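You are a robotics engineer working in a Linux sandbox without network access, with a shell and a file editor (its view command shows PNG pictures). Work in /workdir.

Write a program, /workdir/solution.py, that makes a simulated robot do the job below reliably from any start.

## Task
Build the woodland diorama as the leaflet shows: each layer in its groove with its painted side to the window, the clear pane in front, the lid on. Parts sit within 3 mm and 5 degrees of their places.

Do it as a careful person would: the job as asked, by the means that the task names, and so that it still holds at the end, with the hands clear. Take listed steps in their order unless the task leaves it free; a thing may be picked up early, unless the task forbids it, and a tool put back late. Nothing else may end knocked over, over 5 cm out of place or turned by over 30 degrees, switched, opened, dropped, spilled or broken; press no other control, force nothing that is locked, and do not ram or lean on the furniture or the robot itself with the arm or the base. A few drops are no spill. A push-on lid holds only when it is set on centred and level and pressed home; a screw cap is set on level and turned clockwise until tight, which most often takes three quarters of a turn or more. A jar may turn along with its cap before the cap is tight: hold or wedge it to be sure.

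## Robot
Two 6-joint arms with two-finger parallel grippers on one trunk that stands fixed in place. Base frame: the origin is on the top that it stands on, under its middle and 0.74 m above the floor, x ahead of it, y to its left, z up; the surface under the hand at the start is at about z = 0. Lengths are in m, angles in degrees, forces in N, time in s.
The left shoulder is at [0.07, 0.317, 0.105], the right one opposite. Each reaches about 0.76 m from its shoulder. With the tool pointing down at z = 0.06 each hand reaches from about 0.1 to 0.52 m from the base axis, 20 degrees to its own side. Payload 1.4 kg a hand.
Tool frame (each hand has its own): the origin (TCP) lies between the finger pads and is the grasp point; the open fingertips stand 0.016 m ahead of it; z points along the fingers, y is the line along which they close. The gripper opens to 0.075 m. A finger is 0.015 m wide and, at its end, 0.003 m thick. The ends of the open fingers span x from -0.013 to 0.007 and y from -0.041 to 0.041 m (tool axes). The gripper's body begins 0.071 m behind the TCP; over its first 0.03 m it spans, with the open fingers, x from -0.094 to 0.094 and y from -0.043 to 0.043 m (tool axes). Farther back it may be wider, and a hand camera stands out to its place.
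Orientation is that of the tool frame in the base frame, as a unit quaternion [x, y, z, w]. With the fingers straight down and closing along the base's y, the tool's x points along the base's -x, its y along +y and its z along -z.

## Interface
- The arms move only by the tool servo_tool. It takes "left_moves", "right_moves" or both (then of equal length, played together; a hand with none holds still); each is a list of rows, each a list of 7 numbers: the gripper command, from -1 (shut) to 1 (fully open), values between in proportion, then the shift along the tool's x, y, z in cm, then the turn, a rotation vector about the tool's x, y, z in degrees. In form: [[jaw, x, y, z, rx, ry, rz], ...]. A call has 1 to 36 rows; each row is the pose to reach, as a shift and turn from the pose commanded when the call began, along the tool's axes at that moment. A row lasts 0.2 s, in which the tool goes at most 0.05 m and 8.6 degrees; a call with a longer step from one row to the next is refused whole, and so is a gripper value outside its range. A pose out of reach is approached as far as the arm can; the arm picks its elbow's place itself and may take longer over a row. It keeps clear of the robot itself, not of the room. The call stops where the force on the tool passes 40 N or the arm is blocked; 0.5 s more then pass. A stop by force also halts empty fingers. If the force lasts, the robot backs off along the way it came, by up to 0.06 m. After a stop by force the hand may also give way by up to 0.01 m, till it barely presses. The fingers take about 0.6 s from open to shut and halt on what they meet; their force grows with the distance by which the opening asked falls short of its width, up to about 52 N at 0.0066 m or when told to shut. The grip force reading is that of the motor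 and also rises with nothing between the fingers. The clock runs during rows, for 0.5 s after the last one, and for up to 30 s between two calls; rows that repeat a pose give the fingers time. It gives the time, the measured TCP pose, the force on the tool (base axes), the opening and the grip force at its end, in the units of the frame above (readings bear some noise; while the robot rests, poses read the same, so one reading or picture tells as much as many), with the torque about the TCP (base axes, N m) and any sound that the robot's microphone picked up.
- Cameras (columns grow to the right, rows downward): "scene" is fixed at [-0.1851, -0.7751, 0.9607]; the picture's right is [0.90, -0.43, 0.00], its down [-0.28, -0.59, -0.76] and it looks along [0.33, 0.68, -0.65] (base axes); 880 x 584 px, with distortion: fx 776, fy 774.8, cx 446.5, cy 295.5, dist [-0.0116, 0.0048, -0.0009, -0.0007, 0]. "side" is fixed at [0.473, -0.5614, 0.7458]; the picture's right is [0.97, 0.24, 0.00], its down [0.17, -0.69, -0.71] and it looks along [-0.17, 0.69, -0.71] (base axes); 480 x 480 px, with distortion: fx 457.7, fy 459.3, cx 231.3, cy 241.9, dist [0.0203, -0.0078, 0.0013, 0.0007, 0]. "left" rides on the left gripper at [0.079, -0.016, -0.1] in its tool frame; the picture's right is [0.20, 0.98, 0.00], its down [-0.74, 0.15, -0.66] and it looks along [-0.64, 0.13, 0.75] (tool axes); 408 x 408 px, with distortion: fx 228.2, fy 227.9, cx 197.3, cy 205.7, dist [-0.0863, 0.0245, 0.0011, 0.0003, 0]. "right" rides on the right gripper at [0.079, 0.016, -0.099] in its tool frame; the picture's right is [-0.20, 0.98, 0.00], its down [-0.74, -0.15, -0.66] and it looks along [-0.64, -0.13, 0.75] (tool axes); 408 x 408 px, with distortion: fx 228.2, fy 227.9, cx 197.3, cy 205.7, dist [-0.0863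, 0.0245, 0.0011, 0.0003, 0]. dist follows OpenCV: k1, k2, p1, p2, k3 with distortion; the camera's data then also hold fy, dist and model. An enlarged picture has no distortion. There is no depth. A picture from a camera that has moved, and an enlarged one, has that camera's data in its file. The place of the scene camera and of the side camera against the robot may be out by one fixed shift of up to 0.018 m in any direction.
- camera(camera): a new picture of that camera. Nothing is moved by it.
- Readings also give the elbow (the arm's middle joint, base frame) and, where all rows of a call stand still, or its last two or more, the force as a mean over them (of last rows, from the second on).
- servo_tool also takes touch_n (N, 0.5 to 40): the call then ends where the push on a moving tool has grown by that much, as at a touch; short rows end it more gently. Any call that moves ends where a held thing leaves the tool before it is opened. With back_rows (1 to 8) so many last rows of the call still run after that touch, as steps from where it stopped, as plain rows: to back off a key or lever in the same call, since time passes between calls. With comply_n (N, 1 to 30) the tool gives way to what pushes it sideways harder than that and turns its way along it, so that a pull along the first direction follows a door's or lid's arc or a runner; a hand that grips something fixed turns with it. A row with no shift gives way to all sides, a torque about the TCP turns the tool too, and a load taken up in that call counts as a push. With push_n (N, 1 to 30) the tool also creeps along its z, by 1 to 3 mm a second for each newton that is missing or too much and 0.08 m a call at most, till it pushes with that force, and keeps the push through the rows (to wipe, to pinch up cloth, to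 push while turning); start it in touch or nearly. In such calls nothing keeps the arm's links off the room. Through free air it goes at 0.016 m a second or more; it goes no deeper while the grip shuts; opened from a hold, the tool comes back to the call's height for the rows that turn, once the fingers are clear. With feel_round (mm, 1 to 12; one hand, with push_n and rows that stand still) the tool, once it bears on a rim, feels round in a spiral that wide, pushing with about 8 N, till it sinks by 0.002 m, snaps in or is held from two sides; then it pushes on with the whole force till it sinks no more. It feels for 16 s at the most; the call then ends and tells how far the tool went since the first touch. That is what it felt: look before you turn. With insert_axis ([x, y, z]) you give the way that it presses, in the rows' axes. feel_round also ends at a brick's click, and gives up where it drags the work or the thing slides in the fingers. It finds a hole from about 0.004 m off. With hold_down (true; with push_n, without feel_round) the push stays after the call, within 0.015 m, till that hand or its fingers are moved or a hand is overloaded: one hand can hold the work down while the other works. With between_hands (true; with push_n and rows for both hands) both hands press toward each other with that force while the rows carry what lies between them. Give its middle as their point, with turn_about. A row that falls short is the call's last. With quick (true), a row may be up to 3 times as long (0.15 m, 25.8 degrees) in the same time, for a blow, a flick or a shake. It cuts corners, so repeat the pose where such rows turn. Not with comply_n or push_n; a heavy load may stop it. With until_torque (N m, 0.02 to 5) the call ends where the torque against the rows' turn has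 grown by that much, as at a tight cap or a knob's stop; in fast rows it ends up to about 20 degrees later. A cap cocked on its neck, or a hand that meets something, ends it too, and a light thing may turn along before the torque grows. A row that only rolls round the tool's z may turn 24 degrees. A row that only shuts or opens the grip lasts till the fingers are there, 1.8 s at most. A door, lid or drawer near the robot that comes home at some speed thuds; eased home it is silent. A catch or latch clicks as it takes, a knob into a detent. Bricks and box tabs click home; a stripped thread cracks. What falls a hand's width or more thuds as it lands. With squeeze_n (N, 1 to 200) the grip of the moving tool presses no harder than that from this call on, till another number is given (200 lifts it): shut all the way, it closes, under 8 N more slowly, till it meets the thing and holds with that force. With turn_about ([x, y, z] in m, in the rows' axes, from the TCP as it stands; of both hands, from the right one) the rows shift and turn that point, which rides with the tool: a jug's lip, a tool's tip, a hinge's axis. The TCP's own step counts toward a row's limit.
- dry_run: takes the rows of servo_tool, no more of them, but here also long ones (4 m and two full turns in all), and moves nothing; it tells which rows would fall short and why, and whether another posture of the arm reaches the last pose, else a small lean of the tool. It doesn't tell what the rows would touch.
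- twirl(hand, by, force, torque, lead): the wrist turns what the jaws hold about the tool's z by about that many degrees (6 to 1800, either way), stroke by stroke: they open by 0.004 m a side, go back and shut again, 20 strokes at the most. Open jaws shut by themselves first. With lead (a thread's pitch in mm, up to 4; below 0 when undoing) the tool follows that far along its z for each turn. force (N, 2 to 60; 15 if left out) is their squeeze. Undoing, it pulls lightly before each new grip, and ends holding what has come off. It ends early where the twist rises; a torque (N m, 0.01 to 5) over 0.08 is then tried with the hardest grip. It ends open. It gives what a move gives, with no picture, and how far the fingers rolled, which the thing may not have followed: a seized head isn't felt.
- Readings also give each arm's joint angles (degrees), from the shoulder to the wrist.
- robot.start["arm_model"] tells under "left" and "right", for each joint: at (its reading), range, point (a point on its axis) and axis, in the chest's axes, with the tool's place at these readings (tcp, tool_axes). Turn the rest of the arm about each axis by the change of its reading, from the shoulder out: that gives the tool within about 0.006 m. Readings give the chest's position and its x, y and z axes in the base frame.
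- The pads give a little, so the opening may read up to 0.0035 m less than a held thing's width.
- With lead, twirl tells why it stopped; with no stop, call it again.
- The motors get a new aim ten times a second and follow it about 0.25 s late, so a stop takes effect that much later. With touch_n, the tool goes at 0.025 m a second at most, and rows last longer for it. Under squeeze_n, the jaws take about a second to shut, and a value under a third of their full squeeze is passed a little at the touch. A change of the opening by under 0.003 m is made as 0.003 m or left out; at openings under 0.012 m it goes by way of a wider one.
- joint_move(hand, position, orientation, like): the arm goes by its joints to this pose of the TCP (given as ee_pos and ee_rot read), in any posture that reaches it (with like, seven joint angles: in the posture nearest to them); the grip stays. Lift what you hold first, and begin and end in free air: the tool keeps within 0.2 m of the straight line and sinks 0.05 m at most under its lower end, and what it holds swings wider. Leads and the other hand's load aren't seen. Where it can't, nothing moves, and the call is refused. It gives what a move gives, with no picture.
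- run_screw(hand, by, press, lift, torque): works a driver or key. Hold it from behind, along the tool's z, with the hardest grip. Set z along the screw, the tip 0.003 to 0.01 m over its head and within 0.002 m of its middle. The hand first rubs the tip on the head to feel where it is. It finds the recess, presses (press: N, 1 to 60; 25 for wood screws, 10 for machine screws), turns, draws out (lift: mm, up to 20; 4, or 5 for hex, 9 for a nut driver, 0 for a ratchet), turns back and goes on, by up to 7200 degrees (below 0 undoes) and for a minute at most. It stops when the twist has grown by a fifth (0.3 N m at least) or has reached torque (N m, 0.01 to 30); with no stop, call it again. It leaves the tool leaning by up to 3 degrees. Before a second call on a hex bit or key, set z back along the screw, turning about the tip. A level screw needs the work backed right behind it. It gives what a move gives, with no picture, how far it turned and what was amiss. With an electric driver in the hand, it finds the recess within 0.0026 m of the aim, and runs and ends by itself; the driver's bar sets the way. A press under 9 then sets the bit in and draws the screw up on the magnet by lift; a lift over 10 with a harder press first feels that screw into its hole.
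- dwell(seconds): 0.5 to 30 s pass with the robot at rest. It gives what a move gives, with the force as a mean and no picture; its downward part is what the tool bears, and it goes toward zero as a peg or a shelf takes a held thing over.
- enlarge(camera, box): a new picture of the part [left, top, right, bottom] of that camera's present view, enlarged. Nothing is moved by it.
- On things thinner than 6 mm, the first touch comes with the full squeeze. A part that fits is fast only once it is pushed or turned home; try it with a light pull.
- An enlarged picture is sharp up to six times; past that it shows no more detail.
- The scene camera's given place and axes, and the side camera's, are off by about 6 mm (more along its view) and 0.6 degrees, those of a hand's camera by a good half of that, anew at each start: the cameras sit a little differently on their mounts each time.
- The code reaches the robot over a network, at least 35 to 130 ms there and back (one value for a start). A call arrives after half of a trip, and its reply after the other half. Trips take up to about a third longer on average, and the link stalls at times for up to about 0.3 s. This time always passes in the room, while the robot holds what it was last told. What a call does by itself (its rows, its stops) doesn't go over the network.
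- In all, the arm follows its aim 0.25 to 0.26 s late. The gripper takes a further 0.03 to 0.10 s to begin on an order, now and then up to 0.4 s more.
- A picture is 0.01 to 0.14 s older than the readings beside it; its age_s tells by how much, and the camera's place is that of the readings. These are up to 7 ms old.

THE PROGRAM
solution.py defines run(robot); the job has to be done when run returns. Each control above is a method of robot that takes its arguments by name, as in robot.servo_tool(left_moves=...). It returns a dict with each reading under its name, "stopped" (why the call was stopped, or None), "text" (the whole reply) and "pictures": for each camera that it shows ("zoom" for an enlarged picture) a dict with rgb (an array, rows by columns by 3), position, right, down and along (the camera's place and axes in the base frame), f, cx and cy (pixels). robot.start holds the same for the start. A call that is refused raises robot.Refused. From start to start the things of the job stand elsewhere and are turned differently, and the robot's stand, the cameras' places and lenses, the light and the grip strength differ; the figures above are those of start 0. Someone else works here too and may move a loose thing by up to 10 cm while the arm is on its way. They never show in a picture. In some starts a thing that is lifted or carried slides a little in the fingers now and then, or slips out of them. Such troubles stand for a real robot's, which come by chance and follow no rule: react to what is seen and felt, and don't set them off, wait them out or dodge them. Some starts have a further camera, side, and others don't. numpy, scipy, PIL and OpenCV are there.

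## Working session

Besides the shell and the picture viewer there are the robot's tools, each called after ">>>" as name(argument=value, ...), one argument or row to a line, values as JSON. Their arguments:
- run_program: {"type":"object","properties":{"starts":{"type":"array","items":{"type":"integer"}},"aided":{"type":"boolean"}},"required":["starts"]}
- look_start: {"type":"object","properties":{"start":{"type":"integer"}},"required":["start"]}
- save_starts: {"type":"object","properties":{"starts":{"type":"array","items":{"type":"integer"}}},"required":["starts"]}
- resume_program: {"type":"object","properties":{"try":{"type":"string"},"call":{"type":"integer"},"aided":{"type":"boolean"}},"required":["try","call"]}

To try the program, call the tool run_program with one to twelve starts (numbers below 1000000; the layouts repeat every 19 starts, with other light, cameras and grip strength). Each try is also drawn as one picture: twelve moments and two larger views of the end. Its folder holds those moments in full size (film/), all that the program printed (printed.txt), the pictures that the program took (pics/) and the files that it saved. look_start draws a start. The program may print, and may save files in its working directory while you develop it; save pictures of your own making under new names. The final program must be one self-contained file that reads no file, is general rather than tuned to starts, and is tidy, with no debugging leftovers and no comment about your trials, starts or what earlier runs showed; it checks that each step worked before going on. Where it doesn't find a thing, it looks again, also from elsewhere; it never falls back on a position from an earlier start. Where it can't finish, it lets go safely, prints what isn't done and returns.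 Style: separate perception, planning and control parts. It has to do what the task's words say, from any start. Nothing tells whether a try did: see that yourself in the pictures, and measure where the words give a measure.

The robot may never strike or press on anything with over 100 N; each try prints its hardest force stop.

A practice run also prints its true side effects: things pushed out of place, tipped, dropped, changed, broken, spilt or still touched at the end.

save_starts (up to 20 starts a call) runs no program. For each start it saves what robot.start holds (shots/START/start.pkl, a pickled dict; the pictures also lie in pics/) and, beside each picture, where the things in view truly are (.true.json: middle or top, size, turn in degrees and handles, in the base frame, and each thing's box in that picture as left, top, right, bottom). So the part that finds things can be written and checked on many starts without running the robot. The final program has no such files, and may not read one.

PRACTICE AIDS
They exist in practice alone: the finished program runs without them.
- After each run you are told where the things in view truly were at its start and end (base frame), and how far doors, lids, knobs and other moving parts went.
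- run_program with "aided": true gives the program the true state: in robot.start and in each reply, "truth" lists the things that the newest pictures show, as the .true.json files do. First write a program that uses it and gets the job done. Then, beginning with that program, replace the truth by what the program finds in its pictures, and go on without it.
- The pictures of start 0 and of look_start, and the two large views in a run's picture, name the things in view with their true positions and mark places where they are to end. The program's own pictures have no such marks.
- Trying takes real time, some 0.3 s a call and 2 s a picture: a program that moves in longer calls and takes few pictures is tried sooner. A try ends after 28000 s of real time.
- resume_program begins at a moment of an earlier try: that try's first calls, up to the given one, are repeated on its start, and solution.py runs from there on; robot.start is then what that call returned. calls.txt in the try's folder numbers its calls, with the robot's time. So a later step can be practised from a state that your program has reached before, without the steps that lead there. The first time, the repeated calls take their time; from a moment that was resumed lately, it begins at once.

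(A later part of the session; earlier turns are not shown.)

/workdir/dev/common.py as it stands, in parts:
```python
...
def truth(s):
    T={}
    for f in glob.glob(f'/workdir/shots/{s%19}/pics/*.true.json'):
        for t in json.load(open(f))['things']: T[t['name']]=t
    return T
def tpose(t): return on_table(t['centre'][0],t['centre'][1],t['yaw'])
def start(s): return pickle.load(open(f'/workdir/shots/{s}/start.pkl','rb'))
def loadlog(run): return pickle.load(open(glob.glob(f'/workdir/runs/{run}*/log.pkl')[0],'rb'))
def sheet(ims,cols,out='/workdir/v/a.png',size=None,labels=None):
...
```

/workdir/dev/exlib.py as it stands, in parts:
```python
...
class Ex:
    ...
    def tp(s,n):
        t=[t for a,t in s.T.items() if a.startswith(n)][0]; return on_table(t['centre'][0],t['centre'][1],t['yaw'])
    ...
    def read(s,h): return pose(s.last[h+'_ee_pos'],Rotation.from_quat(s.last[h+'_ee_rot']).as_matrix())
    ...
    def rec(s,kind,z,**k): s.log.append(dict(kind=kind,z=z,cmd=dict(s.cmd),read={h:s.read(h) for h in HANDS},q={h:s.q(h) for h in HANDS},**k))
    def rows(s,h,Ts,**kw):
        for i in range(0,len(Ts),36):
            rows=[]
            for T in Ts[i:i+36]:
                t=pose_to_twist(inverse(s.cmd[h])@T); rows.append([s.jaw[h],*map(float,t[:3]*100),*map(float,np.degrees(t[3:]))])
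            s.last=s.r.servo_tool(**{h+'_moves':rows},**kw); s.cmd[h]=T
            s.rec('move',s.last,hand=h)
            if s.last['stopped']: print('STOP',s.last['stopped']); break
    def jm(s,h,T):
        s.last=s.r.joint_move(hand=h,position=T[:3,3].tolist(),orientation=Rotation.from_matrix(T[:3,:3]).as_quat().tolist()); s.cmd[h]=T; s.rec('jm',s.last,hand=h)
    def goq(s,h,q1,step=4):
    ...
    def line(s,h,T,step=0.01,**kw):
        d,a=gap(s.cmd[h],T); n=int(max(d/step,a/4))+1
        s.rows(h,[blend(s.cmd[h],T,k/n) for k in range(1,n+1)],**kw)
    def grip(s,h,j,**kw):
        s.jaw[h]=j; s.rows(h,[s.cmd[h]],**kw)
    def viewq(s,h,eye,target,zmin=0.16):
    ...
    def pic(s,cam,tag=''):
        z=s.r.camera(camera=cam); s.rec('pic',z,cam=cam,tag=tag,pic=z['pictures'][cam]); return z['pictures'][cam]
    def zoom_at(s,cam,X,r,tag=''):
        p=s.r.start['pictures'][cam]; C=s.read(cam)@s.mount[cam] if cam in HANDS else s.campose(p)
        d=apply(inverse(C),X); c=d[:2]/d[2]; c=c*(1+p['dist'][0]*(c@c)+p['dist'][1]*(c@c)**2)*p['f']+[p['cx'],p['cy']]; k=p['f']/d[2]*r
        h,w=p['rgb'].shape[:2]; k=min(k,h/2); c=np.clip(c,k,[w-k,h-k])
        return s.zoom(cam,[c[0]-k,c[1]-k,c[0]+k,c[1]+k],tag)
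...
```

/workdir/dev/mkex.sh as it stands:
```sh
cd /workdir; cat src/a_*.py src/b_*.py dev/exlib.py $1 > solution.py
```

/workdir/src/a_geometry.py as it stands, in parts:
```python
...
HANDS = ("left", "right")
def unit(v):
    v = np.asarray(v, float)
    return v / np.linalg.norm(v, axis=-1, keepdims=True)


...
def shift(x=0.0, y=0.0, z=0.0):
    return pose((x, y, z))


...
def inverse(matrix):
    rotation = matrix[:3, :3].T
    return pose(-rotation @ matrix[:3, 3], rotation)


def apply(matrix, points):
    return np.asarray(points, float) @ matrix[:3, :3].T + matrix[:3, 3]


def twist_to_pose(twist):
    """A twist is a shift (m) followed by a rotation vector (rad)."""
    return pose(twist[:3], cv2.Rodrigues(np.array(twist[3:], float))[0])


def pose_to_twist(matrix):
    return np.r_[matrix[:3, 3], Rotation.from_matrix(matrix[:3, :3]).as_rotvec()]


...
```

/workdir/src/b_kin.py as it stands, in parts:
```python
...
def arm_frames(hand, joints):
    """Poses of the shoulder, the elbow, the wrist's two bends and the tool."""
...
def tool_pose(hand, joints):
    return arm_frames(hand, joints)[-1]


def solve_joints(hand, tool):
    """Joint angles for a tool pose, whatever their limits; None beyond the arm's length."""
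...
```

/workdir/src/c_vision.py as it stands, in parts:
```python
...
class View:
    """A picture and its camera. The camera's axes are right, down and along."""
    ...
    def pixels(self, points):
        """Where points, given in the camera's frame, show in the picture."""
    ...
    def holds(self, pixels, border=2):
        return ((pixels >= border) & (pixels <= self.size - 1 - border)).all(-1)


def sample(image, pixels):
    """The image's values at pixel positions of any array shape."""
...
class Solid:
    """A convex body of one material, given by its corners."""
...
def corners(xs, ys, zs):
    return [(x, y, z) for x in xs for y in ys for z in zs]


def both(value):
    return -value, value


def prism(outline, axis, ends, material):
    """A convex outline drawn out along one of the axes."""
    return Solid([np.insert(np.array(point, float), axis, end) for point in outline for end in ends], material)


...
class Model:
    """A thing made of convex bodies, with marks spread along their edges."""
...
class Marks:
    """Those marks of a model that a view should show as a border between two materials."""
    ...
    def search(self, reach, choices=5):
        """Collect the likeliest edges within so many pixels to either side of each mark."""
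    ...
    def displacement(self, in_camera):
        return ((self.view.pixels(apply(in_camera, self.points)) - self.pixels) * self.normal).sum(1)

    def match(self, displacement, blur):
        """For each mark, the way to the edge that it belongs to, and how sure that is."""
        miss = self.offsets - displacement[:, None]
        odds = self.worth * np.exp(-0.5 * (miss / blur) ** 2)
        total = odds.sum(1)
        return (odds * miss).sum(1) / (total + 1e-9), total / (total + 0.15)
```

```bash
cd /workdir; cat > src/d_models.py <<'EOF'


# ======================================================================
# The kit. A thing's x runs along the layers, y from the window to the
# back, z up from its underside.
# ======================================================================

GROOVE_PITCH, GROOVE_HALF, RIB_FACE, WALL_INSIDE, WALL_OUTSIDE = 0.02, 0.0026, 0.0598, 0.0659, 0.0738
CASE_FLOOR, CASE_RIM, POST_TOP = 0.02, 0.103, 0.123


def case_solids():
    inner, outer, low = 0.08, 0.0858, 0.01
    solids = [Solid(corners(both(0.08), both(0.092), (0, 0.0192)), DARK_WOOD),
              Solid(corners(both(RIB_FACE), both(inner), (low, CASE_FLOOR)), FLOOR),
              Solid(corners(both(WALL_INSIDE), (inner, outer), (low, CASE_RIM)), DARK_WOOD),
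              Solid(corners(both(WALL_INSIDE), (-inner, -outer), (low, 0.03)), DARK_WOOD),
              Solid(corners(both(WALL_INSIDE), (-inner, -outer), (0.095, CASE_RIM)), DARK_WOOD)]
    for side in both(1):
        wall = (side * WALL_INSIDE, side * WALL_OUTSIDE)
        solids.append(Solid(corners(wall, both(outer), (low, CASE_RIM)), DARK_WOOD))
        solids.append(Solid(corners((side * 0.0558, wall[0]), (-inner, -outer), (low, CASE_RIM)), DARK_WOOD))
        half = GROOVE_PITCH / 2 - GROOVE_HALF
        for middle in np.arange(-4, 5) * GROOVE_PITCH:
            outline = np.array([(middle + way * width, z) for way in both(1) for width, z in
                                ((half, 0.019), (half, CASE_RIM - 0.0047), (0.0051, CASE_RIM))])
            outline[:, 0] = outline[:, 0].clip(-inner, inner)
            solids.append(prism(outline[ConvexHull(outline).vertices], 0, (side * RIB_FACE, wall[0]), PALE_WOOD))
        for end in both(1):
            solids.append(Solid(corners(wall, (end * 0.0778, end * outer), (CASE_RIM, 0.1155))
                                + corners((side * 0.0662, side * 0.071), (end * 0.078, end * 0.0828), (POST_TOP,)),
                                DARK_WOOD))
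    return solids


def above_shadows(points, _):
    return points[:, 2] > 0.002


CASE = Model(case_solids(), keep=above_shadows)
EOF
cd dev; cat > cal0.py <<'EOF'
from common import *
import time
def coarse(M,v,T,R=70):
    m=Marks(M,v,T); g=cv2.GaussianBlur(np.log(v.smooth.mean(2)+15),(0,0),2); G=np.dstack(np.gradient(g)[::-1]); G/=np.linalg.norm(G,axis=2,keepdims=True)+.02
    sh=np.mgrid[-R:R+1:3,-R:R+1:3].reshape(2,-1).T; best=(-1,)
    for a in (-4,-2,0,2,4):
        c=apply(T,[0,0,.07]); T2=twist_to_pose(np.r_[0,0,0,unit(c)*np.radians(a)])@T
        px=v.pixels(apply(T2,m.points))
        sc=((sample(G,px[None]+sh[:,None])*m.normal).sum(2)*m.sign).mean(1); b=sh[sc.argmax()]
        if sc.max()>best[0]: best=(sc.max(),shift(*(b/v.focal*c[2]),0)@T2)
    return best[1]
def fit(M,v,T):
    for reach in (15,10,6,4):
        m=Marks(M,v,T).search(reach)
        for blur in np.geomspace(reach/2.5,1,8):
            d=m.displacement(T); r,w=m.match(d,blur); J=np.array([(m.displacement(T@twist_to_pose(e*1e-5))-d)/1e-5 for e in np.eye(6)]).T
            T=T@twist_to_pose(np.linalg.solve(J.T@(J*w[:,None]),J.T@(w*r)))
    return T,w.mean()
if __name__=='__main__':
  for run in sys.argv[1:]:
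    s=int(run.split('start')[1]); out=[]; C=tpose(truth(s)['diorama case']); t0=time.time()
    for l in loadlog(run):
        if l.get('tag')!='cal': continue
        v=View(l['pic']); T,sc=fit(CASE,v,coarse(CASE,v,inverse(v.pose)@C)); h=l['cam']
        out.append((h,l['q'][h],v.pose,T,sc,solve_joints(h,l['cmd'][h])))
    print(run,time.time()-t0,np.round([o[4] for o in out],2))
    pickle.dump((s,out),open(f'cal_{run}.pkl','wb'))
EOF
python3 cal0.py 004_start12 004_start5
cat > cal1.py <<'EOF'
from common import *
np.set_printoptions(precision=2)
def torques(h,q):
    F=arm_frames(h,q); ms=[(apply(F[0],[0,0,.13]),1.2,1),(apply(F[1],[.12,0,.055]),.9,2),(apply(F[2],[.06,0,.05]),.45,3),(apply(F[3],[.04,0,0]),.4,4),(apply(F[4],[-.04,0,-.09]),.7,5)]
    ax=[None,F[0][:3,1],F[1][:3,1],F[2][:3,1],F[3][:3,2],F[3][:3,0]]; pt=[None,F[0],F[1],F[2],F[3],F[3]]
    return np.array([0]+[sum(np.cross(c-pt[j][:3,3],[0,0,-9.8*m])@ax[j] for c,m,k in ms if k>=j) for j in range(1,6)])
for run in sys.argv[1:]:
  s,out=pickle.load(open(f'cal_{run}.pkl','rb')); C=tpose(truth(s)['diorama case'])
  for h in HANDS:
    O=[o for o in out if o[0]==h and o[4]>.58]
    if not O: continue
    Ms=np.array([pose_to_twist(inverse(tool_pose(h,o[1]))@o[2]) for o in O]); M=twist_to_pose(Ms.mean(0)); print(run,h,len(O),Ms.mean(0)*1000,Ms.std(0)*1000)
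    Q=[solve_joints(h,o[2]@inverse(M)) for o in O]; Tq=[torques(h,q) for q in Q]
    for use in ([1,0,0,0,0],[1,1,0,0,0],[1,1,1,0,0],[1,1,0,1,0],[1,1,0,0,1],[1,1,1,1,1]):
        def res(x,raw=False):
            r=[]; Cc=C@twist_to_pose(x[:6]*[.001,.001,.001,.0175,.0175,.0175]); Mm=M@twist_to_pose(x[6:12]*[.001,.001,.001,.0175,.0175,.0175]); p=x[12:].reshape(-1,6)*np.array(use)[:,None]
            for o,q,t in zip(O,Q,Tq):
                qq=q+p[0]+p[1]*t+p[2]*np.tanh(t/.05)+p[3]*np.sign(o[5]-q)+p[4]*(q-[0,0,90,0,0,0])/100
                e=pose_to_twist(inverse(tool_pose(h,qq))@Cc@inverse(o[3])@inverse(Mm)); r.append(e*[1000,1000,1000,57.3,57.3,57.3])
            if raw: return np.array(r)
            return np.r_[(np.array(r)/[.5,.5,.5,.15,.15,.15]).ravel(),x[:6]/[.5,.5,.5,.02,.02,.4],x[6:12]/[3,3,3,.4,.4,.4],x[12:]/3]
        S=least_squares(res,np.zeros(42),loss='soft_l1'); print(use,res(S.x,1).std(0))
        if sum(use) in (2,5): print(S.x.reshape(-1,6)[:2+sum(use)])
EOF
python3 cal1.py 004_start12 004_start5
```

```text
004_start12 11.652702808380127 [0.76 0.73 0.74 0.69 0.71 0.76 0.76 0.76 0.71 0.59 0.79 0.61 0.74 0.53 0.63 0.53 0.78 0.79 0.78 0.67 0.7  0.66 0.65 0.65 0.76 0.72 0.65 0.73 0.77 0.74 0.74 0.73]
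004_start5 4.216878414154053 [0.65 0.73 0.7  0.67 0.66 0.72 0.71 0.71 0.7  0.7  0.71 0.59]
004_start12 right 30 [  79.2    16.45  -98.81 -515.44 -631.85 1688.37] [0.87 0.59 0.21 1.08 1.65 1.33]
[1, 0, 0, 0, 0] [1.81 1.81 1.05 0.58 0.5  0.33]
[1, 1, 0, 0, 0] [1.77 1.86 1.09 0.53 0.49 0.25]
[[ 0.02  0.06 -0.1  -0.16  0.01  0.46]
 [ 0.49 -3.21  1.53  0.08  0.04  0.04]
 [-0.01  1.09 -3.32  1.51 -1.55 -0.47]
 [ 0.    0.03  0.34  0.44 -0.26 13.68]]
[1, 1, 1, 0, 0] [1.79 1.86 1.08 0.53 0.49 0.25]
[1, 1, 0, 1, 0] [1.75 1.88 1.06 0.53 0.49 0.21]
[1, 1, 0, 0, 1] [1.84 1.9  1.03 0.55 0.49 0.22]
[1, 1, 1, 1, 1] [1.82 1.86 1.02 0.56 0.48 0.21]
[[ 0.52 -0.   -0.05 -0.02  0.01  0.52]
 [ 0.54 -1.47 -0.2   0.03  0.06  0.05]
 [ 0.48  1.43 -4.88  0.85 -1.56 -0.32]
 [ 0.   -0.31  1.59 -0.17 -2.52 -0.02]
 [ 0.    1.43 -4.88  0.85  0.16  0.2 ]
 [ 0.05 -0.01  0.01 -0.1  -0.1  -0.11]
 [-0.43  3.38 -2.79 -0.42 -2.13 -0.03]]
004_start5 right 12 [  78.96   16.84  -98.43 -514.98 -632.16 1690.68] [1.05 0.48 0.27 1.77 1.12 1.44]
[1, 0, 0, 0, 0] [0.31 0.69 0.54 0.11 0.07 0.19]
[1, 1, 0, 0, 0] [0.29 0.54 0.45 0.12 0.05 0.17]
[[ 0.04  0.32  0.03 -0.    0.    0.3 ]
 [-1.57  5.09  0.32  0.04 -0.14 -0.04]
 [-0.23 -1.09 -0.09 -1.6   0.6  -0.32]
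 [ 0.    0.17  0.29  0.65  0.35  4.01]]
[1, 1, 1, 0, 0] [0.3  0.47 0.43 0.07 0.05 0.11]
[1, 1, 0, 1, 0] [0.29 0.45 0.42 0.06 0.05 0.15]
[1, 1, 0, 0, 1] [0.3  0.46 0.37 0.12 0.05 0.07]
[1, 1, 1, 1, 1] [0.33 0.35 0.33 0.06 0.06 0.06]
[[ 0.01  0.17  0.03 -0.    0.    0.1 ]
 [-1.66  5.51 -0.05  0.02 -0.17 -0.06]
 [-0.06 -0.71 -0.63 -0.77  0.4   0.01]
 [ 0.    0.18  0.6   0.53 -1.65 -0.01]
 [-0.   -0.71 -0.63 -0.77  0.28 -0.18]
 [-0.03 -0.05  0.01 -0.02  0.01 -0.03]
 [ 0.16 -0.87 -1.43 -0.17 -0.18 -0.31]]
```

```bash
cd /workdir/dev; sed -i 's/if sum(use) in (2,5): print(S.x.reshape(-1,6)\[:2+sum(use)\])/if use==[1,1,1,0,0]: print(S.x.reshape(-1,6)[:5]); print(np.c_[res(S.x,1),[o[4] for o in O],np.array(Tq)[:,1:]])/' cal1.py; python3 cal1.py 004_start12; python3 -c "
from common import *
for l in [l for l in loadlog('004_start12') if l['kind']=='move'][5:45:6]:
    h='right';print(l['z']['chest position'],l['z']['chest axes'][2],pose_to_twist(inverse(tool_pose(h,l['q'][h]))@l['read'][h])*1000,l['q'][h])"
```

```text
004_start12 right 30 [  79.2    16.45  -98.81 -515.44 -631.85 1688.37] [0.87 0.59 0.21 1.08 1.65 1.33]
[1, 0, 0, 0, 0] [1.81 1.81 1.05 0.58 0.5  0.33]
[1, 1, 0, 0, 0] [1.77 1.86 1.09 0.53 0.49 0.25]
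[1, 1, 1, 0, 0] [1.79 1.86 1.08 0.53 0.49 0.25]
[[ 0.    0.06 -0.07 -0.14  0.01  0.48]
 [ 0.46 -3.23  1.56  0.08  0.04  0.04]
 [ 0.    0.55 -1.79  0.79 -1.47 -0.47]
 [-0.    0.03  0.38  0.4  -0.45  0.01]
 [ 0.    0.55 -1.79  0.79  0.16  0.94]]
[[ 0.22  0.8  -1.84  0.12 -0.25  0.21  0.76  8.22  5.31  0.33 -0.53 -0.02]
 [ 2.12 -0.91 -0.29  0.15 -0.28  0.05  0.73  4.11  6.03  1.12 -0.27 -0.  ]
 [ 1.02  0.01 -1.4  -0.03 -0.27 -0.59  0.74  6.75  5.51  0.53 -0.51 -0.  ]
 [-0.2   1.64  0.24  0.17  0.08 -0.16  0.69  3.92  5.99  1.17 -0.12  0.02]
 [-0.06  1.2   1.72 -0.02  0.05  0.22  0.71  7.14  5.38  0.82  0.01  0.01]
 [ 0.   -0.86 -0.3   0.06 -0.02 -0.03  0.76  4.83  5.73  0.86 -0.39 -0.02]
 [-0.03 -1.4  -0.68 -0.14  0.08  0.27  0.76  4.89  5.72  0.85 -0.4  -0.02]
 [ 0.14 -0.04  0.18 -0.1  -0.02 -0.12  0.76  4.91  5.74  0.87 -0.39 -0.02]
 [-0.64  0.52  0.92  0.07  0.13  0.15  0.71  8.51  5.23  0.61 -0.07 -0.01]
 [ 5.42  8.11  2.37  2.64 -1.37  0.01  0.59  3.89  6.14  1.16 -0.3  -0.01]
 [-0.48  0.03 -0.29 -0.05  0.03 -0.09  0.79  5.36  5.71  0.81 -0.42 -0.02]
 [-6.52 -4.51 -2.65 -1.12  2.13  0.7   0.61  7.19  5.62  0.82 -0.26  0.  ]
 [ 0.46  0.38  1.4  -0.04  0.01  0.41  0.74  8.57  5.27  0.72 -0.03  0.01]
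 [-0.71  0.41 -0.84  0.07 -0.13 -0.37  0.63  5.12  5.72  0.86 -0.34  0.01]
 [-0.39  0.46 -0.33  0.06 -0.07 -0.12  0.78  6.84  5.54  0.7  -0.39 -0.01]
 [-1.12 -1.09 -0.22  0.04 -0.18  0.09  0.79  7.21  5.56  0.82 -0.26 -0.01]
 [ 0.4   0.09 -0.23 -0.    0.02 -0.12  0.78  7.04  5.65  0.73 -0.38 -0.01]
 [ 1.53 -0.53  1.4  -0.1  -0.31 -0.04  0.67  6.41  5.34  0.91 -0.14 -0.01]
 [ 0.7   1.13  0.87 -0.08  0.02 -0.22  0.7   7.6   5.48  0.83 -0.17 -0.01]
 [ 0.05 -0.14 -0.03 -0.04  0.19  0.28  0.66  7.17  5.32  0.79 -0.12  0.01]
 [-0.96 -0.52 -0.49 -0.02  0.24  0.13  0.65  7.18  5.33  0.79 -0.12  0.01]
 [-1.6  -0.55  1.07 -0.21  0.1  -0.11  0.65  7.21  5.33  0.79 -0.12  0.01]
 [ 0.33  0.19 -0.11 -0.02  0.07 -0.14  0.76  6.79  5.71  0.83 -0.32 -0.01]
 [ 0.25  1.97  1.3   0.22 -0.14 -0.18  0.72  5.02  6.    1.13 -0.03  0.01]
 [-1.93 -0.81  0.07 -0.17  0.11 -0.03  0.65  7.35  5.22  0.73 -0.19  0.01]
 [ 0.62 -0.36 -1.01  0.07 -0.27 -0.27  0.73  7.17  5.52  0.54 -0.49 -0.  ]
 [ 0.6   0.32 -1.11  0.08 -0.2   0.07  0.77  7.22  5.24  0.27 -0.58 -0.02]
 [-1.55  0.13  0.7  -0.06  0.1   0.05  0.74  6.15  5.56  0.9  -0.23 -0.01]
 [-1.16 -0.14  0.34 -0.14  0.25  0.38  0.74  6.21  5.56  0.9  -0.24 -0.01]
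 [ 0.79 -0.85  0.81  0.15  0.25  0.02  0.73  6.15  5.51  0.87 -0.24 -0.01]]
[1, 1, 0, 1, 0] [1.75 1.88 1.06 0.53 0.49 0.21]
[1, 1, 0, 0, 1] [1.84 1.9  1.03 0.55 0.49 0.22]
[1, 1, 1, 1, 1] [1.82 1.86 1.02 0.56 0.48 0.21]
[0.0, -0.0, 0.1051] [0.0, 0.0, 1.0] [-0.0726 -0.248   0.1869 -0.8154 -1.3452  0.5227] [29.4 21.9 81.  71.9 49.7 45.8]
[0.0, -0.0, 0.1051] [0.0, 0.0, 1.0] [-0.0398 -0.2198 -0.1204 -1.4323 -0.5745 -0.9212] [  53.7  -15.1  106.7   53.6   15.1 -109.6]
[0.0, -0.0, 0.1051] [0.0, 0.0, 1.0] [ 0.3768 -0.0476  0.1328 -0.5473  0.6605  0.7461] [ 33.7  -5.9 100.3  60.5  40.6   9.3]
[0.0, -0.0, 0.1051] [0.0, 0.0, 1.0] [-0.2378  0.4747 -0.0951 -0.7875  0.2645 -0.3519] [ 39.6 -16.4 120.3  39.1  31.  101.5]
[0.0, -0.0, 0.1051] [0.0, 0.0, 1.0] [-0.113   0.1323  0.317  -0.0967  0.8171  0.2873] [ 65.3  24.8  57.4  80.3   4.8 -60.8]
[0.0, -0.0, 0.1051] [0.0, 0.0, 1.0] [ 0.004  -0.4491 -0.1404 -0.376   0.1119 -1.3543] [  37.9   -3.9   98.5   61.6   36.6 -106.6]
[0.0, -0.0, 0.1051] [0.0, 0.0, 1.0] [-0.0013  0.0089 -0.0682  1.7919 -0.3958 -0.1464] [38.5 10.3 87.1 63.4 33.7 75.2]
```

```bash
cd /workdir
cat > dev/ex3.py <<'EOF'
def main(e):
    C=e.tp('diorama case'); rng=np.random.default_rng(0)
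    def dw(t,**k): e.last=e.r.dwell(seconds=t); e.rec('dwell',e.last,**k)
    for h in HANDS:
        q=e.q(h); e.goq(h,[q[0],-10,85,70,0,0]); e.jm(h,e.cmd[h])
    h='right'; q=np.array([55.,25,60,50,5,10]); e.goq(h,q)
    for d in [0,.2,.4,.6,.8,1,.8,.6,.4,.2,0,2,0]:
        e.rows(h,[tool_pose(h,q+d)]); e.log[-1]['tag']='fric'
        for t in (.5,.5,2): dw(t,hand=h,tag='fric')
    T=tool_pose(h,q)
    for k in range(16):
        e.rows(h,[shift(z=-.001*k)@T]*2); e.log[-1]['tag']='down'
    for k in range(1,6):
        e.line(h,shift(z=-.015-.01*k)@T,step=.002); e.log[-1]['tag']='down'
    # photograph the right gripper with the left camera
    e.goq(h,[50,0,80,10,-50,0])
    for q in ([50,0,80,10,-50,0],[50,0,80,10,-50,90],[50,0,80,10,-50,-90],[50,0,80,10,-50,45]):
        e.goq(h,q); T=e.read(h); W=apply(T,[-.044,0,-.06])
        if q[5]==0:
            m,ql=e.viewq('left',W+[0,.27,0],W); print(m,ql); e.goq('left',ql)
        for j in (1,-1):
            e.grip(h,j); dw(1)
            e.zoom_at('left',W,.15,'grip'); e.zoom_at('left',apply(T,[-.02,0,-.03]),.085,'grip')
    e.pic('left','grip')
    e.goq('left',[60,-10,85,70,0,0]); e.goq(h,[-70,-10,85,70,0,0]); dw(1)
    B=e.tp('lid board'); K=e.tp('layer rack')
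    for cam in ('scene','side'):
        e.zoom_at(cam,apply(B,[0,0,.04]),0.17,'board'); e.zoom_at(cam,apply(K,[0,0,.04]),0.17,'rack')
    for eye,tg,r in [((-.12,-.2,.2),(0,-.11,.06),.09),((-.2,-.1,.17),(0,.04,.04),.13),((-.2,0.04,.15),(0,.042,.05),.03)]:
        m,q=e.viewq(h,apply(B,eye),apply(B,tg),.13); print(m,q)
        if m>0: e.goq(h,[e.q(h)[0],-10,85,60,0,0]); e.goq(h,q); dw(1); e.zoom_at(h,apply(B,tg),r,'board')
EOF
sh dev/mkex.sh dev/ex3.py
```

```text
(no output)
```

>>> run_program(
  starts=[15],
  aided=true,
)

```text
start 15: the program ran to its end; ended at 169 s after 124 calls; force stops 0; side effects: none; picture: runs/005_start15/film.png
truly, at the start (base frame, m): diorama case middle [0.245, 0.119, 0.062], turned -82.0 degrees; blue sky layer middle [0.351, 0.422, 0.058], turned -90.0 degrees; purple mountain layer middle [0.216, 0.422, 0.058], turned -90.0 degrees; teal hill layer middle [0.24, -0.196, 0.058], turned -116.0 degrees; green fir layer middle [0.441, 0.422, 0.058], turned -90.0 degrees; yellow fence layer middle [0.306, 0.422, 0.058], turned -90.0 degrees; red toadstool layer middle [0.396, 0.422, 0.058], turned -90.0 degrees; black bough layer middle [0.261, 0.422, 0.058], turned -90.0 degrees; clear pane middle [0.202, -0.178, 0.058], turned -116.0 degrees; skylight lid middle [0.35, -0.249, 0.036], turned -116.0 degrees; lid board middle [0.312, -0.231, 0.014], turned -116.0 degrees; layer rack middle [0.329, 0.422, 0.014], turned -90.0 degrees; floral paper pad middle [0.63, -0.325, 0.006], turned -88.0 degrees; door lever middle [-0.111, 0.772, 0.281], turned to -0.0 degrees (shut 0.0, open 40.0); diorama leaflet middle [0.619, 0.063, 0.133], turned -89.0 degrees
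truly, at the end (base frame, m): diorama case middle [0.245, 0.119, 0.062], turned -82.0 degrees; blue sky layer middle [0.351, 0.422, 0.058], turned -90.0 degrees; purple mountain layer middle [0.216, 0.422, 0.058], turned -90.0 degrees; teal hill layer middle [0.24, -0.196, 0.058], turned -116.0 degrees; green fir layer middle [0.441, 0.422, 0.058], turned -90.0 degrees; yellow fence layer middle [0.306, 0.422, 0.058], turned -90.0 degrees; red toadstool layer middle [0.396, 0.422, 0.058], turned -90.0 degrees; black bough layer middle [0.261, 0.422, 0.058], turned -90.0 degrees; clear pane middle [0.202, -0.178, 0.058], turned -116.0 degrees; skylight lid middle [0.35, -0.249, 0.036], turned -116.0 degrees; layer rack middle [0.329, 0.422, 0.014], turned -90.0 degrees; door lever middle [-0.111, 0.772, 0.281], turned to -0.0 degrees (shut 0.0, open 40.0); lid board middle [0.312, -0.231, 0.014], turned -116.0 degrees
truly, parts that move: door lever turns from 0 (shut) to 40 (open) degrees: -0 at the start, -0 to -0 on the way, -0 at the end
31.802306956509142 [-18.20585319 -11.66418241  65.79982709  53.66633665 -52.22216544
  86.19769304]
-9.49605583418817 [ 51.30946587  -2.80800292 102.59856032  97.49605583 -19.64339893
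 122.49076608]
-16.381829805300086 [ 45.29980683  21.54453176  77.87920209 104.38182981 -35.07940711
 131.81294723]
-32.6414718753625 [ 28.84455743  40.72767313  54.03189177 120.64147188 -25.421302
 146.31332202]
.
.
.
.
.
```

```bash
cd /workdir/dev; python3 -c "
from common import *
np.set_printoptions(precision=1)
L=loadlog('005')
F=[l for l in L if l.get('tag')=='fric']
h='right';q0=np.array([55,25,60,50,5,10])
for i in range(0,len(F),4): print((solve_joints(h,F[i]['cmd'][h])-q0)[0].round(1),*[(l['q'][h]-q0)[:4] for l in F[i:i+4]])
for l in L:
    if l.get('tag')=='down': print((l['read'][h]-l['cmd'][h])[:3,3]*1000,(l['q'][h]-solve_joints(h,l['cmd'][h]))[1:4],end=' | ')
P=[l for l in L if l['kind']=='pic']
def c(i):
    im=P[i]['pic']['rgb']; im=(255*(im/255.)**.6).astype(np.uint8)
    return im[:,150:730] if im.shape[1]>600 else im
I=[0,1,4,5,7,8,11,16,17]+list(range(21,len(P)))
sheet([c(i) for i in I],4,labels=I,size=408)
"
```

```text
0.0 [ 0.1  0.  -0.1  0.3] [ 0.1  0.  -0.1  0.3] [ 0.1  0.  -0.1  0.3] [ 0.1  0.  -0.1  0.3]
0.2 [ 0.2  0.4 -0.3  0.3] [ 0.2  0.4 -0.4  0.3] [ 0.2  0.4 -0.4  0.3] [ 0.2  0.4 -0.5  0.3]
0.4 [ 0.3  0.4 -0.1  0.3] [ 0.3  0.4 -0.1  0.3] [ 0.3  0.4 -0.1  0.3] [ 0.3  0.5 -0.1  0.3]
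0.6 [0.5 0.4 0.7 0.3] [0.5 0.5 0.7 0.3] [0.5 0.5 0.7 0.3] [0.5 0.5 0.7 0.3]
0.8 [0.6 0.8 0.4 0.6] [0.6 0.8 0.4 0.7] [0.6 0.8 0.3 0.7] [0.6 0.8 0.3 0.7]
1.0 [0.9 0.8 1.  0.7] [0.9 0.8 1.  0.7] [0.9 0.9 1.  0.7] [0.9 0.9 1.  0.7]
0.8 [0.7 0.9 0.5 0.7] [0.7 0.9 0.5 0.8] [0.7 0.9 0.5 0.8] [0.7 0.9 0.5 0.8]
0.6 [0.6 0.8 0.7 0.8] [0.6 0.8 0.8 0.8] [0.6 0.8 0.8 0.8] [0.6 0.7 0.8 0.8]
0.4 [0.3 0.8 0.  0.8] [0.3 0.7 0.  0.8] [0.3 0.7 0.  0.8] [0.3 0.7 0.  0.8]
0.2 [0.2 0.3 0.4 0.7] [0.2 0.3 0.4 0.6] [0.2 0.3 0.4 0.6] [0.2 0.3 0.4 0.6]
0.0 [ 0.   0.3 -0.1  0.6] [0.  0.2 0.1 0.5] [0.  0.2 0.2 0.5] [0.  0.1 0.2 0.5]
2.0 [2.  1.4 2.6 1.1] [2.  1.4 2.9 1.1] [2.  1.4 2.9 1.1] [2.  1.4 3.  1.1]
0.0 [0.  0.2 0.5 0.4] [0.  0.2 0.3 0.4] [0.  0.2 0.3 0.4] [0.  0.2 0.3 0.4]
[-1.6 -0.8 -3.9] [0.2 0.2 0.4] | [-1.6 -0.7 -3. ] [ 0.3 -0.2  0.7] | [-1.9 -0.9 -4. ] [ 0.3 -0.1  0.8] | [-2.  -0.8 -4. ] [ 0.3 -0.   0.7] | [-2.  -0.7 -2.9] [ 0.4 -0.4  0.9] | [-2.1 -0.8 -3.2] [ 0.4 -0.3  0.9] | [-1.8 -0.3 -2.5] [ 0.4 -0.5  0.9] | [-2.  -0.7 -2.4] [ 0.4 -0.6  1.1] | [-2.2 -0.8 -3.1] [ 0.4 -0.3  1. ] | [-1.6 -0.7 -3.1] [ 0.5 -0.4  0.9] | [-1.5 -0.7 -3.5] [ 0.4 -0.2  0.8] | [-2.1 -1.1 -3.9] [0.1 0.2 0.5] | [-1.2 -0.7 -3.6] [0.2 0.2 0.4] | [-1.6 -1.5 -3.6] [0.1 0.3 0.4] | [-1.3 -0.6 -3.2] [0.2 0.2 0.4] | [-1.3 -1.1 -3.6] [0.2 0.1 0.4] | [-2.6 -0.8 -3.2] [0.2 0.1 0.6] | [-1.5 -1.7 -3.9] [0.2 0.2 0.5] | [-2.4 -1.1 -3.2] [0.1 0.1 0.6] | [-1.6 -1.2 -2.8] [ 0.2 -0.   0.7] | [-2.6 -1.2 -3. ] [0.1 0.1 0.6] | 
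```

View /workdir/v/a.png

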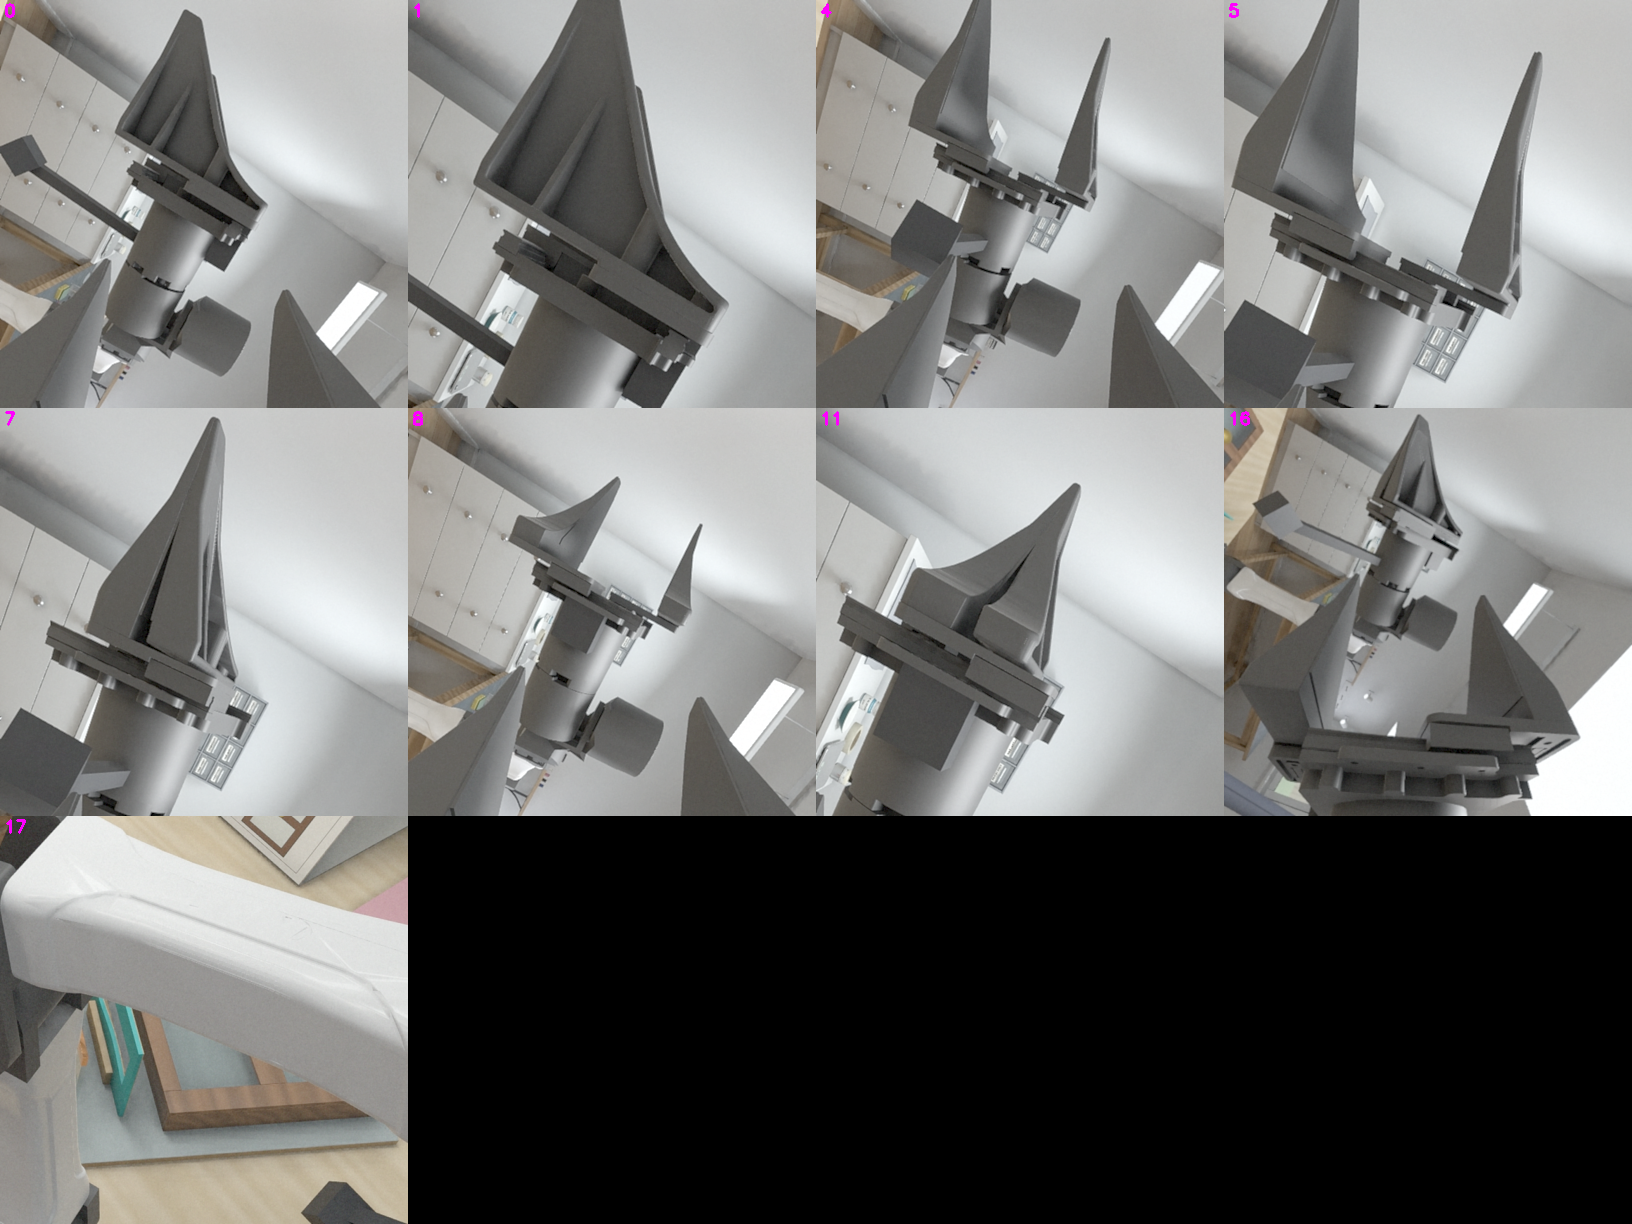

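```bash
cd /workdir/dev; cat > grip1.py <<'EOF'
from common import *
L=loadlog('005'); P=[l for l in L if l['kind']=='pic']
# align by tips and camera cube, then carve space
obs={0:[((0,.039,.016),(192,12)),((.085,.018,-.108),(24,154))],4:[((0,.039,.016),(1108-816,39)),((.085,.018,-.108),(925-816,236))],7:[((0,0,.016),(215,419-408))],
 8:[((0,.039,.016),(617-408,478-408)),((0,-.039,.016),(701-408,525-408))],11:[((0,0,.016),(1076-816,485-408))],5:[((0,.039,.016),(1538-1224,52))],16:[((0,0,.016),(1421-1224,416-408))]}
V={i:View(p['pic']) for i,p in enumerate(P[:17])}
def cam(i,x):
    q=P[i]['q']['right'].copy(); q[5]+=x[6]*57
    F=arm_frames('right',q); return inverse(V[i].pose)@F[3]@twist_to_pose(x[:6])@inverse(F[3])@F[4]
def res(x): return np.r_[np.concatenate([V[i].pixels(apply(cam(i,x),np.array(X)+(x[7:] if X[0]>.05 else 0)))-u for i,o in obs.items() for X,u in o]),x[:3]/.02,x[3:7]/.06,x[7:]/.01]
S=least_squares(res,np.zeros(10)); print(S.x,S.fun.round(1))
G=np.mgrid[-.11:.11:.002,-.08:.08:.002,-.14:.03:.002]; X=G.reshape(3,-1).T; ims=[]
for I in ([2,3,6,7,10,11,14,15],[0,1,4,5,8,9,12,13]):
    ok=np.ones(len(X),bool)
    for i in I:
        u=V[i].pixels(apply(cam(i,S.x),X)); m=(V[i].smooth.mean(2)<95).astype(np.uint8); m=cv2.morphologyEx(m,cv2.MORPH_CLOSE,np.ones((5,5))); m=ndimage.binary_fill_holes(m); m=cv2.dilate(m.astype(np.float32),np.ones((3,3)))
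        ok&=(sample(m,u)>.5)|~V[i].holds(u)
    ok=ok.reshape(G.shape[1:])
    for k in range(ok.shape[2]-1,0,-4):
        a,b=np.nonzero(ok[:,:,k]&(G[0][:,:,k]<.04))
        if len(a): print(int(round(G[2][0,0,k]*1000)),(a.min()*2-110,a.max()*2-110).__repr__().replace('np.int64',''),b.min()*2-80,b.max()*2-80,end=' | ')
    Y=X[ok.ravel()&(X[:,0]>.06)]; print(Y.min(0),Y.max(0))
EOF
python3 grip1.py
```

```text
[ 0.0151 -0.0014 -0.0042 -0.086   0.0541  0.0232 -0.0856 -0.0015  0.0004 -0.0009] [-2.3 -1.8 -0.1  0.1 -0.3 -0.8  0.  -0.1  1.7  0.6  0.6  0.  -0.5 -1.9  0.4  1.1 -0.2  0.7 -0.1  0.4  0.8 -0.1 -0.2 -1.4  0.9  0.4 -1.4 -0.1  0.  -0.1]
28 ((38), (40)) 6 8 | 20 ((38), (40)) 8 12 | 12 ((-10), (4)) -2 2 | 4 ((-18), (4)) -4 4 | -4 ((-24), (4)) -6 4 | -12 ((-32), (6)) -8 8 | -20 ((-40), (6)) -12 16 | -28 ((-46), (8)) -16 20 | -36 ((-54), (40)) -20 32 | -44 ((-70), (12)) -24 30 | -52 ((-94), (12)) -30 36 | -60 ((-90), (12)) -32 42 | -68 ((-34), (30)) -34 42 | -76 ((-94), (16)) -44 54 | -84 ((-86), (10)) -42 44 | -92 ((-94), (-16)) -16 18 | -100 ((-94), (-16)) -14 16 | -108 ((-94), (40)) -14 36 | -116 ((-56), (40)) -12 20 | -124 ((-56), (-4)) -12 22 | -132 ((-56), (-16)) -12 18 | [ 0.06  -0.024 -0.14 ] [0.108 0.078 0.028]
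28 ((38), (40)) 50 52 | 20 ((16), (40)) -40 58 | 12 ((-10), (40)) -42 42 | 4 ((-18), (40)) -44 46 | -4 ((-28), (40)) -44 50 | -12 ((-34), (6)) -48 46 | -20 ((-42), (8)) -52 50 | -28 ((-50), (40)) -58 58 | -36 ((-62), (40)) -64 60 | -44 ((-88), (14)) -66 62 | -52 ((-96), (12)) -66 66 | -60 ((-94), (10)) -66 70 | -68 ((-96), (34)) -64 68 | -76 ((-96), (12)) -46 54 | -84 ((-86), (10)) -44 44 | -92 ((-94), (-16)) -16 18 | -100 ((-94), (-16)) -16 16 | -108 ((-94), (40)) -14 36 | -116 ((-56), (40)) -14 22 | -124 ((-56), (6)) -12 40 | -132 ((-56), (-4)) -14 24 | [ 0.06  -0.068 -0.14 ] [0.108 0.078 0.028]
```

```bash
cd /workdir
cat > dev/ex4.py <<'EOF'
def main(e):
    B=e.tp('lid board'); K=e.tp('layer rack')
    for cam in ('scene','side'):
        e.zoom_at(cam,apply(B,[0,0,.04]),0.16,'board'); e.zoom_at(cam,apply(K,[0,0,.04]),0.17,'rack'); e.zoom_at(cam,apply(B,[0,.042,.05]),0.04,'knob');e.zoom_at(cam,apply(B,[0,-.12,.06]),0.08,'pane')
EOF
sh dev/mkex.sh dev/ex4.py
```

```text
(no output)
```

>>> run_program(
  starts=[7],
  aided=true,
)

```text
start 7: the program ran to its end; ended at 1 s after 8 calls; force stops 0; side effects: none; picture: runs/006_start7/film.png
truly, at the start (base frame, m): diorama case middle [0.283, -0.258, 0.062], turned -82.0 degrees; blue sky layer middle [0.248, 0.076, 0.058], turned -81.0 degrees; purple mountain layer middle [0.115, 0.055, 0.058], turned -81.0 degrees; teal hill layer middle [0.186, -0.538, 0.058], turned -89.0 degrees; green fir layer middle [0.337, 0.091, 0.058], turned -81.0 degrees; yellow fence layer middle [0.204, 0.069, 0.058], turned -81.0 degrees; red toadstool layer middle [0.293, 0.083, 0.058], turned -81.0 degrees; black bough layer middle [0.159, 0.062, 0.058], turned -81.0 degrees; clear pane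 middle [0.144, -0.539, 0.058], turned -89.0 degrees; skylight lid middle [0.308, -0.536, 0.036], turned -89.0 degrees; diorama leaflet middle [0.525, -0.24, 0.133], turned -90.0 degrees; ledger paper pad middle [0.53, 0.26, 0.006], turned -93.0 degrees; layer rack middle [0.227, 0.073, 0.014], turned -81.0 degrees; lid board middle [0.266, -0.537, 0.014], turned -89.0 degrees; floral paper pad middle [0.53, -0.625, 0.006], turned -88.0 degrees
truly, at the end (base frame, m): diorama case middle [0.283, -0.258, 0.062], turned -82.0 degrees; blue sky layer middle [0.248, 0.076, 0.058], turned -81.0 degrees; purple mountain layer middle [0.115, 0.055, 0.058], turned -81.0 degrees; teal hill layer middle [0.186, -0.538, 0.058], turned -89.0 degrees; green fir layer middle [0.337, 0.091, 0.058], turned -81.0 degrees; yellow fence layer middle [0.204, 0.069, 0.058], turned -81.0 degrees; red toadstool layer middle [0.293, 0.083, 0.058], turned -81.0 degrees; black bough layer middle [0.159, 0.062, 0.058], turned -81.0 degrees; clear pane middle [0.144, -0.539, 0.058], turned -89.0 degrees; skylight lid middle [0.308, -0.536, 0.036], turned -89.0 degrees; diorama leaflet middle [0.525, -0.24, 0.133], turned -90.0 degrees; ledger paper pad middle [0.53, 0.26, 0.006], turned -93.0 degrees; layer rack middle [0.227, 0.073, 0.014], turned -81.0 degrees; lid board middle [0.266, -0.537, 0.014], turned -89.0 degrees; floral paper pad middle [0.53, -0.625, 0.006], turned -88.0 degrees
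.
.
.
.
.
```

>>> save_starts(
  starts=[19,20,21,22,23,24,25,26,27,28,29,30,31,32,33,34,35,36,37,42],
)

```text
shots/19: start.pkl, pics/000_scene.true.json, pics/000_right.true.json, pics/000_left.true.json, pics/000_side.true.json
shots/20: start.pkl, pics/000_scene.true.json, pics/000_right.true.json, pics/000_left.true.json, pics/000_side.true.json
shots/21: start.pkl, pics/000_scene.true.json, pics/000_right.true.json, pics/000_left.true.json, pics/000_side.true.json
shots/22: start.pkl, pics/000_scene.true.json, pics/000_right.true.json, pics/000_left.true.json, pics/000_side.true.json
shots/23: start.pkl, pics/000_scene.true.json, pics/000_right.true.json, pics/000_left.true.json, pics/000_side.true.json
shots/24: start.pkl, pics/000_scene.true.json, pics/000_right.true.json, pics/000_left.true.json, pics/000_side.true.json
shots/25: start.pkl, pics/000_scene.true.json, pics/000_right.true.json, pics/000_left.true.json, pics/000_side.true.json
shots/26: start.pkl, pics/000_scene.true.json, pics/000_right.true.json, pics/000_left.true.json, pics/000_side.true.json
shots/27: start.pkl, pics/000_scene.true.json, pics/000_right.true.json, pics/000_left.true.json, pics/000_side.true.json
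shots/28: start.pkl, pics/000_scene.true.json, pics/000_right.true.json, pics/000_left.true.json, pics/000_side.true.json
shots/29: start.pkl, pics/000_scene.true.json, pics/000_right.true.json, pics/000_left.true.json, pics/000_side.true.json
shots/30: start.pkl, pics/000_scene.true.json, pics/000_right.true.json, pics/000_left.true.json, pics/000_side.true.json
shots/31: start.pkl, pics/000_scene.true.json, pics/000_right.true.json, pics/000_left.true.json, pics/000_side.true.json
shots/32: start.pkl, pics/000_scene.true.json, pics/000_right.true.json, pics/000_left.true.json, pics/000_side.true.json
shots/33: start.pkl, pics/000_scene.true.json, pics/000_right.true.json, pics/000_left.true.json, pics/000_side.true.json
shots/34: start.pkl, pics/000_scene.true.json, pics/000_right.true.json, pics/000_left.true.json, pics/000_side.true.json
shots/35: start.pkl, pics/000_scene.true.json, pics/000_right.true.json, pics/000_left.true.json, pics/000_side.true.json
shots/36: start.pkl, pics/000_scene.true.json, pics/000_right.true.json, pics/000_left.true.json, pics/000_side.true.json
shots/37: start.pkl, pics/000_scene.true.json, pics/000_right.true.json, pics/000_left.true.json, pics/000_side.true.json
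shots/42: start.pkl, pics/000_scene.true.json, pics/000_right.true.json, pics/000_left.true.json, pics/000_side.true.json
```

```bash
cd /workdir/dev; python3 -c "
from common import *
L=loadlog('00[67]_start7')
P=[l for l in L if l['kind']=='pic']
def c(i):
    im=P[i]['pic']['rgb']; im=(255*(im/255.)**.8).astype(np.uint8)
    return im[:,150:730] if im.shape[1]>600 else im
I=[0,1,2,3,4,5]
sheet([c(i) for i in I],3,labels=I,size=580)
for s in list(range(19,38))+[42]:
    T={t['name']:t for t in json.load(open(f'/workdir/shots/{s}/pics/000_scene.true.json'))['things']}; U=truth(s)
    print(s,max(np.abs(np.array(T[n]['centre'])-U[n]['centre']).max() for n in T if n in U),'side' in start(s)['pictures'],T['diorama case']['tilt'],end=' | ')
"
```

```text
19 0.0010000000000000009 True 0 | 20 0.0 True 0 | 21 0.0 True 0 | 22 0.0 True 0 | 23 0.0 True 94 | 24 0.0 True 0 | 25 0.0010000000000000009 True 0 | 26 0.0 True 0 | 27 0.0 True 0 | 28 0.0 True 0 | 29 0.0 True 0 | 30 0.0 True 0 | 31 0.0 True 0 | 32 0.0 True 0 | 33 0.0 True 0 | 34 0.0 True 0 | 35 0.0 True 0 | 36 0.0 True 0 | 37 0.0 True 0 | 42 0.0 True 94 | 
```

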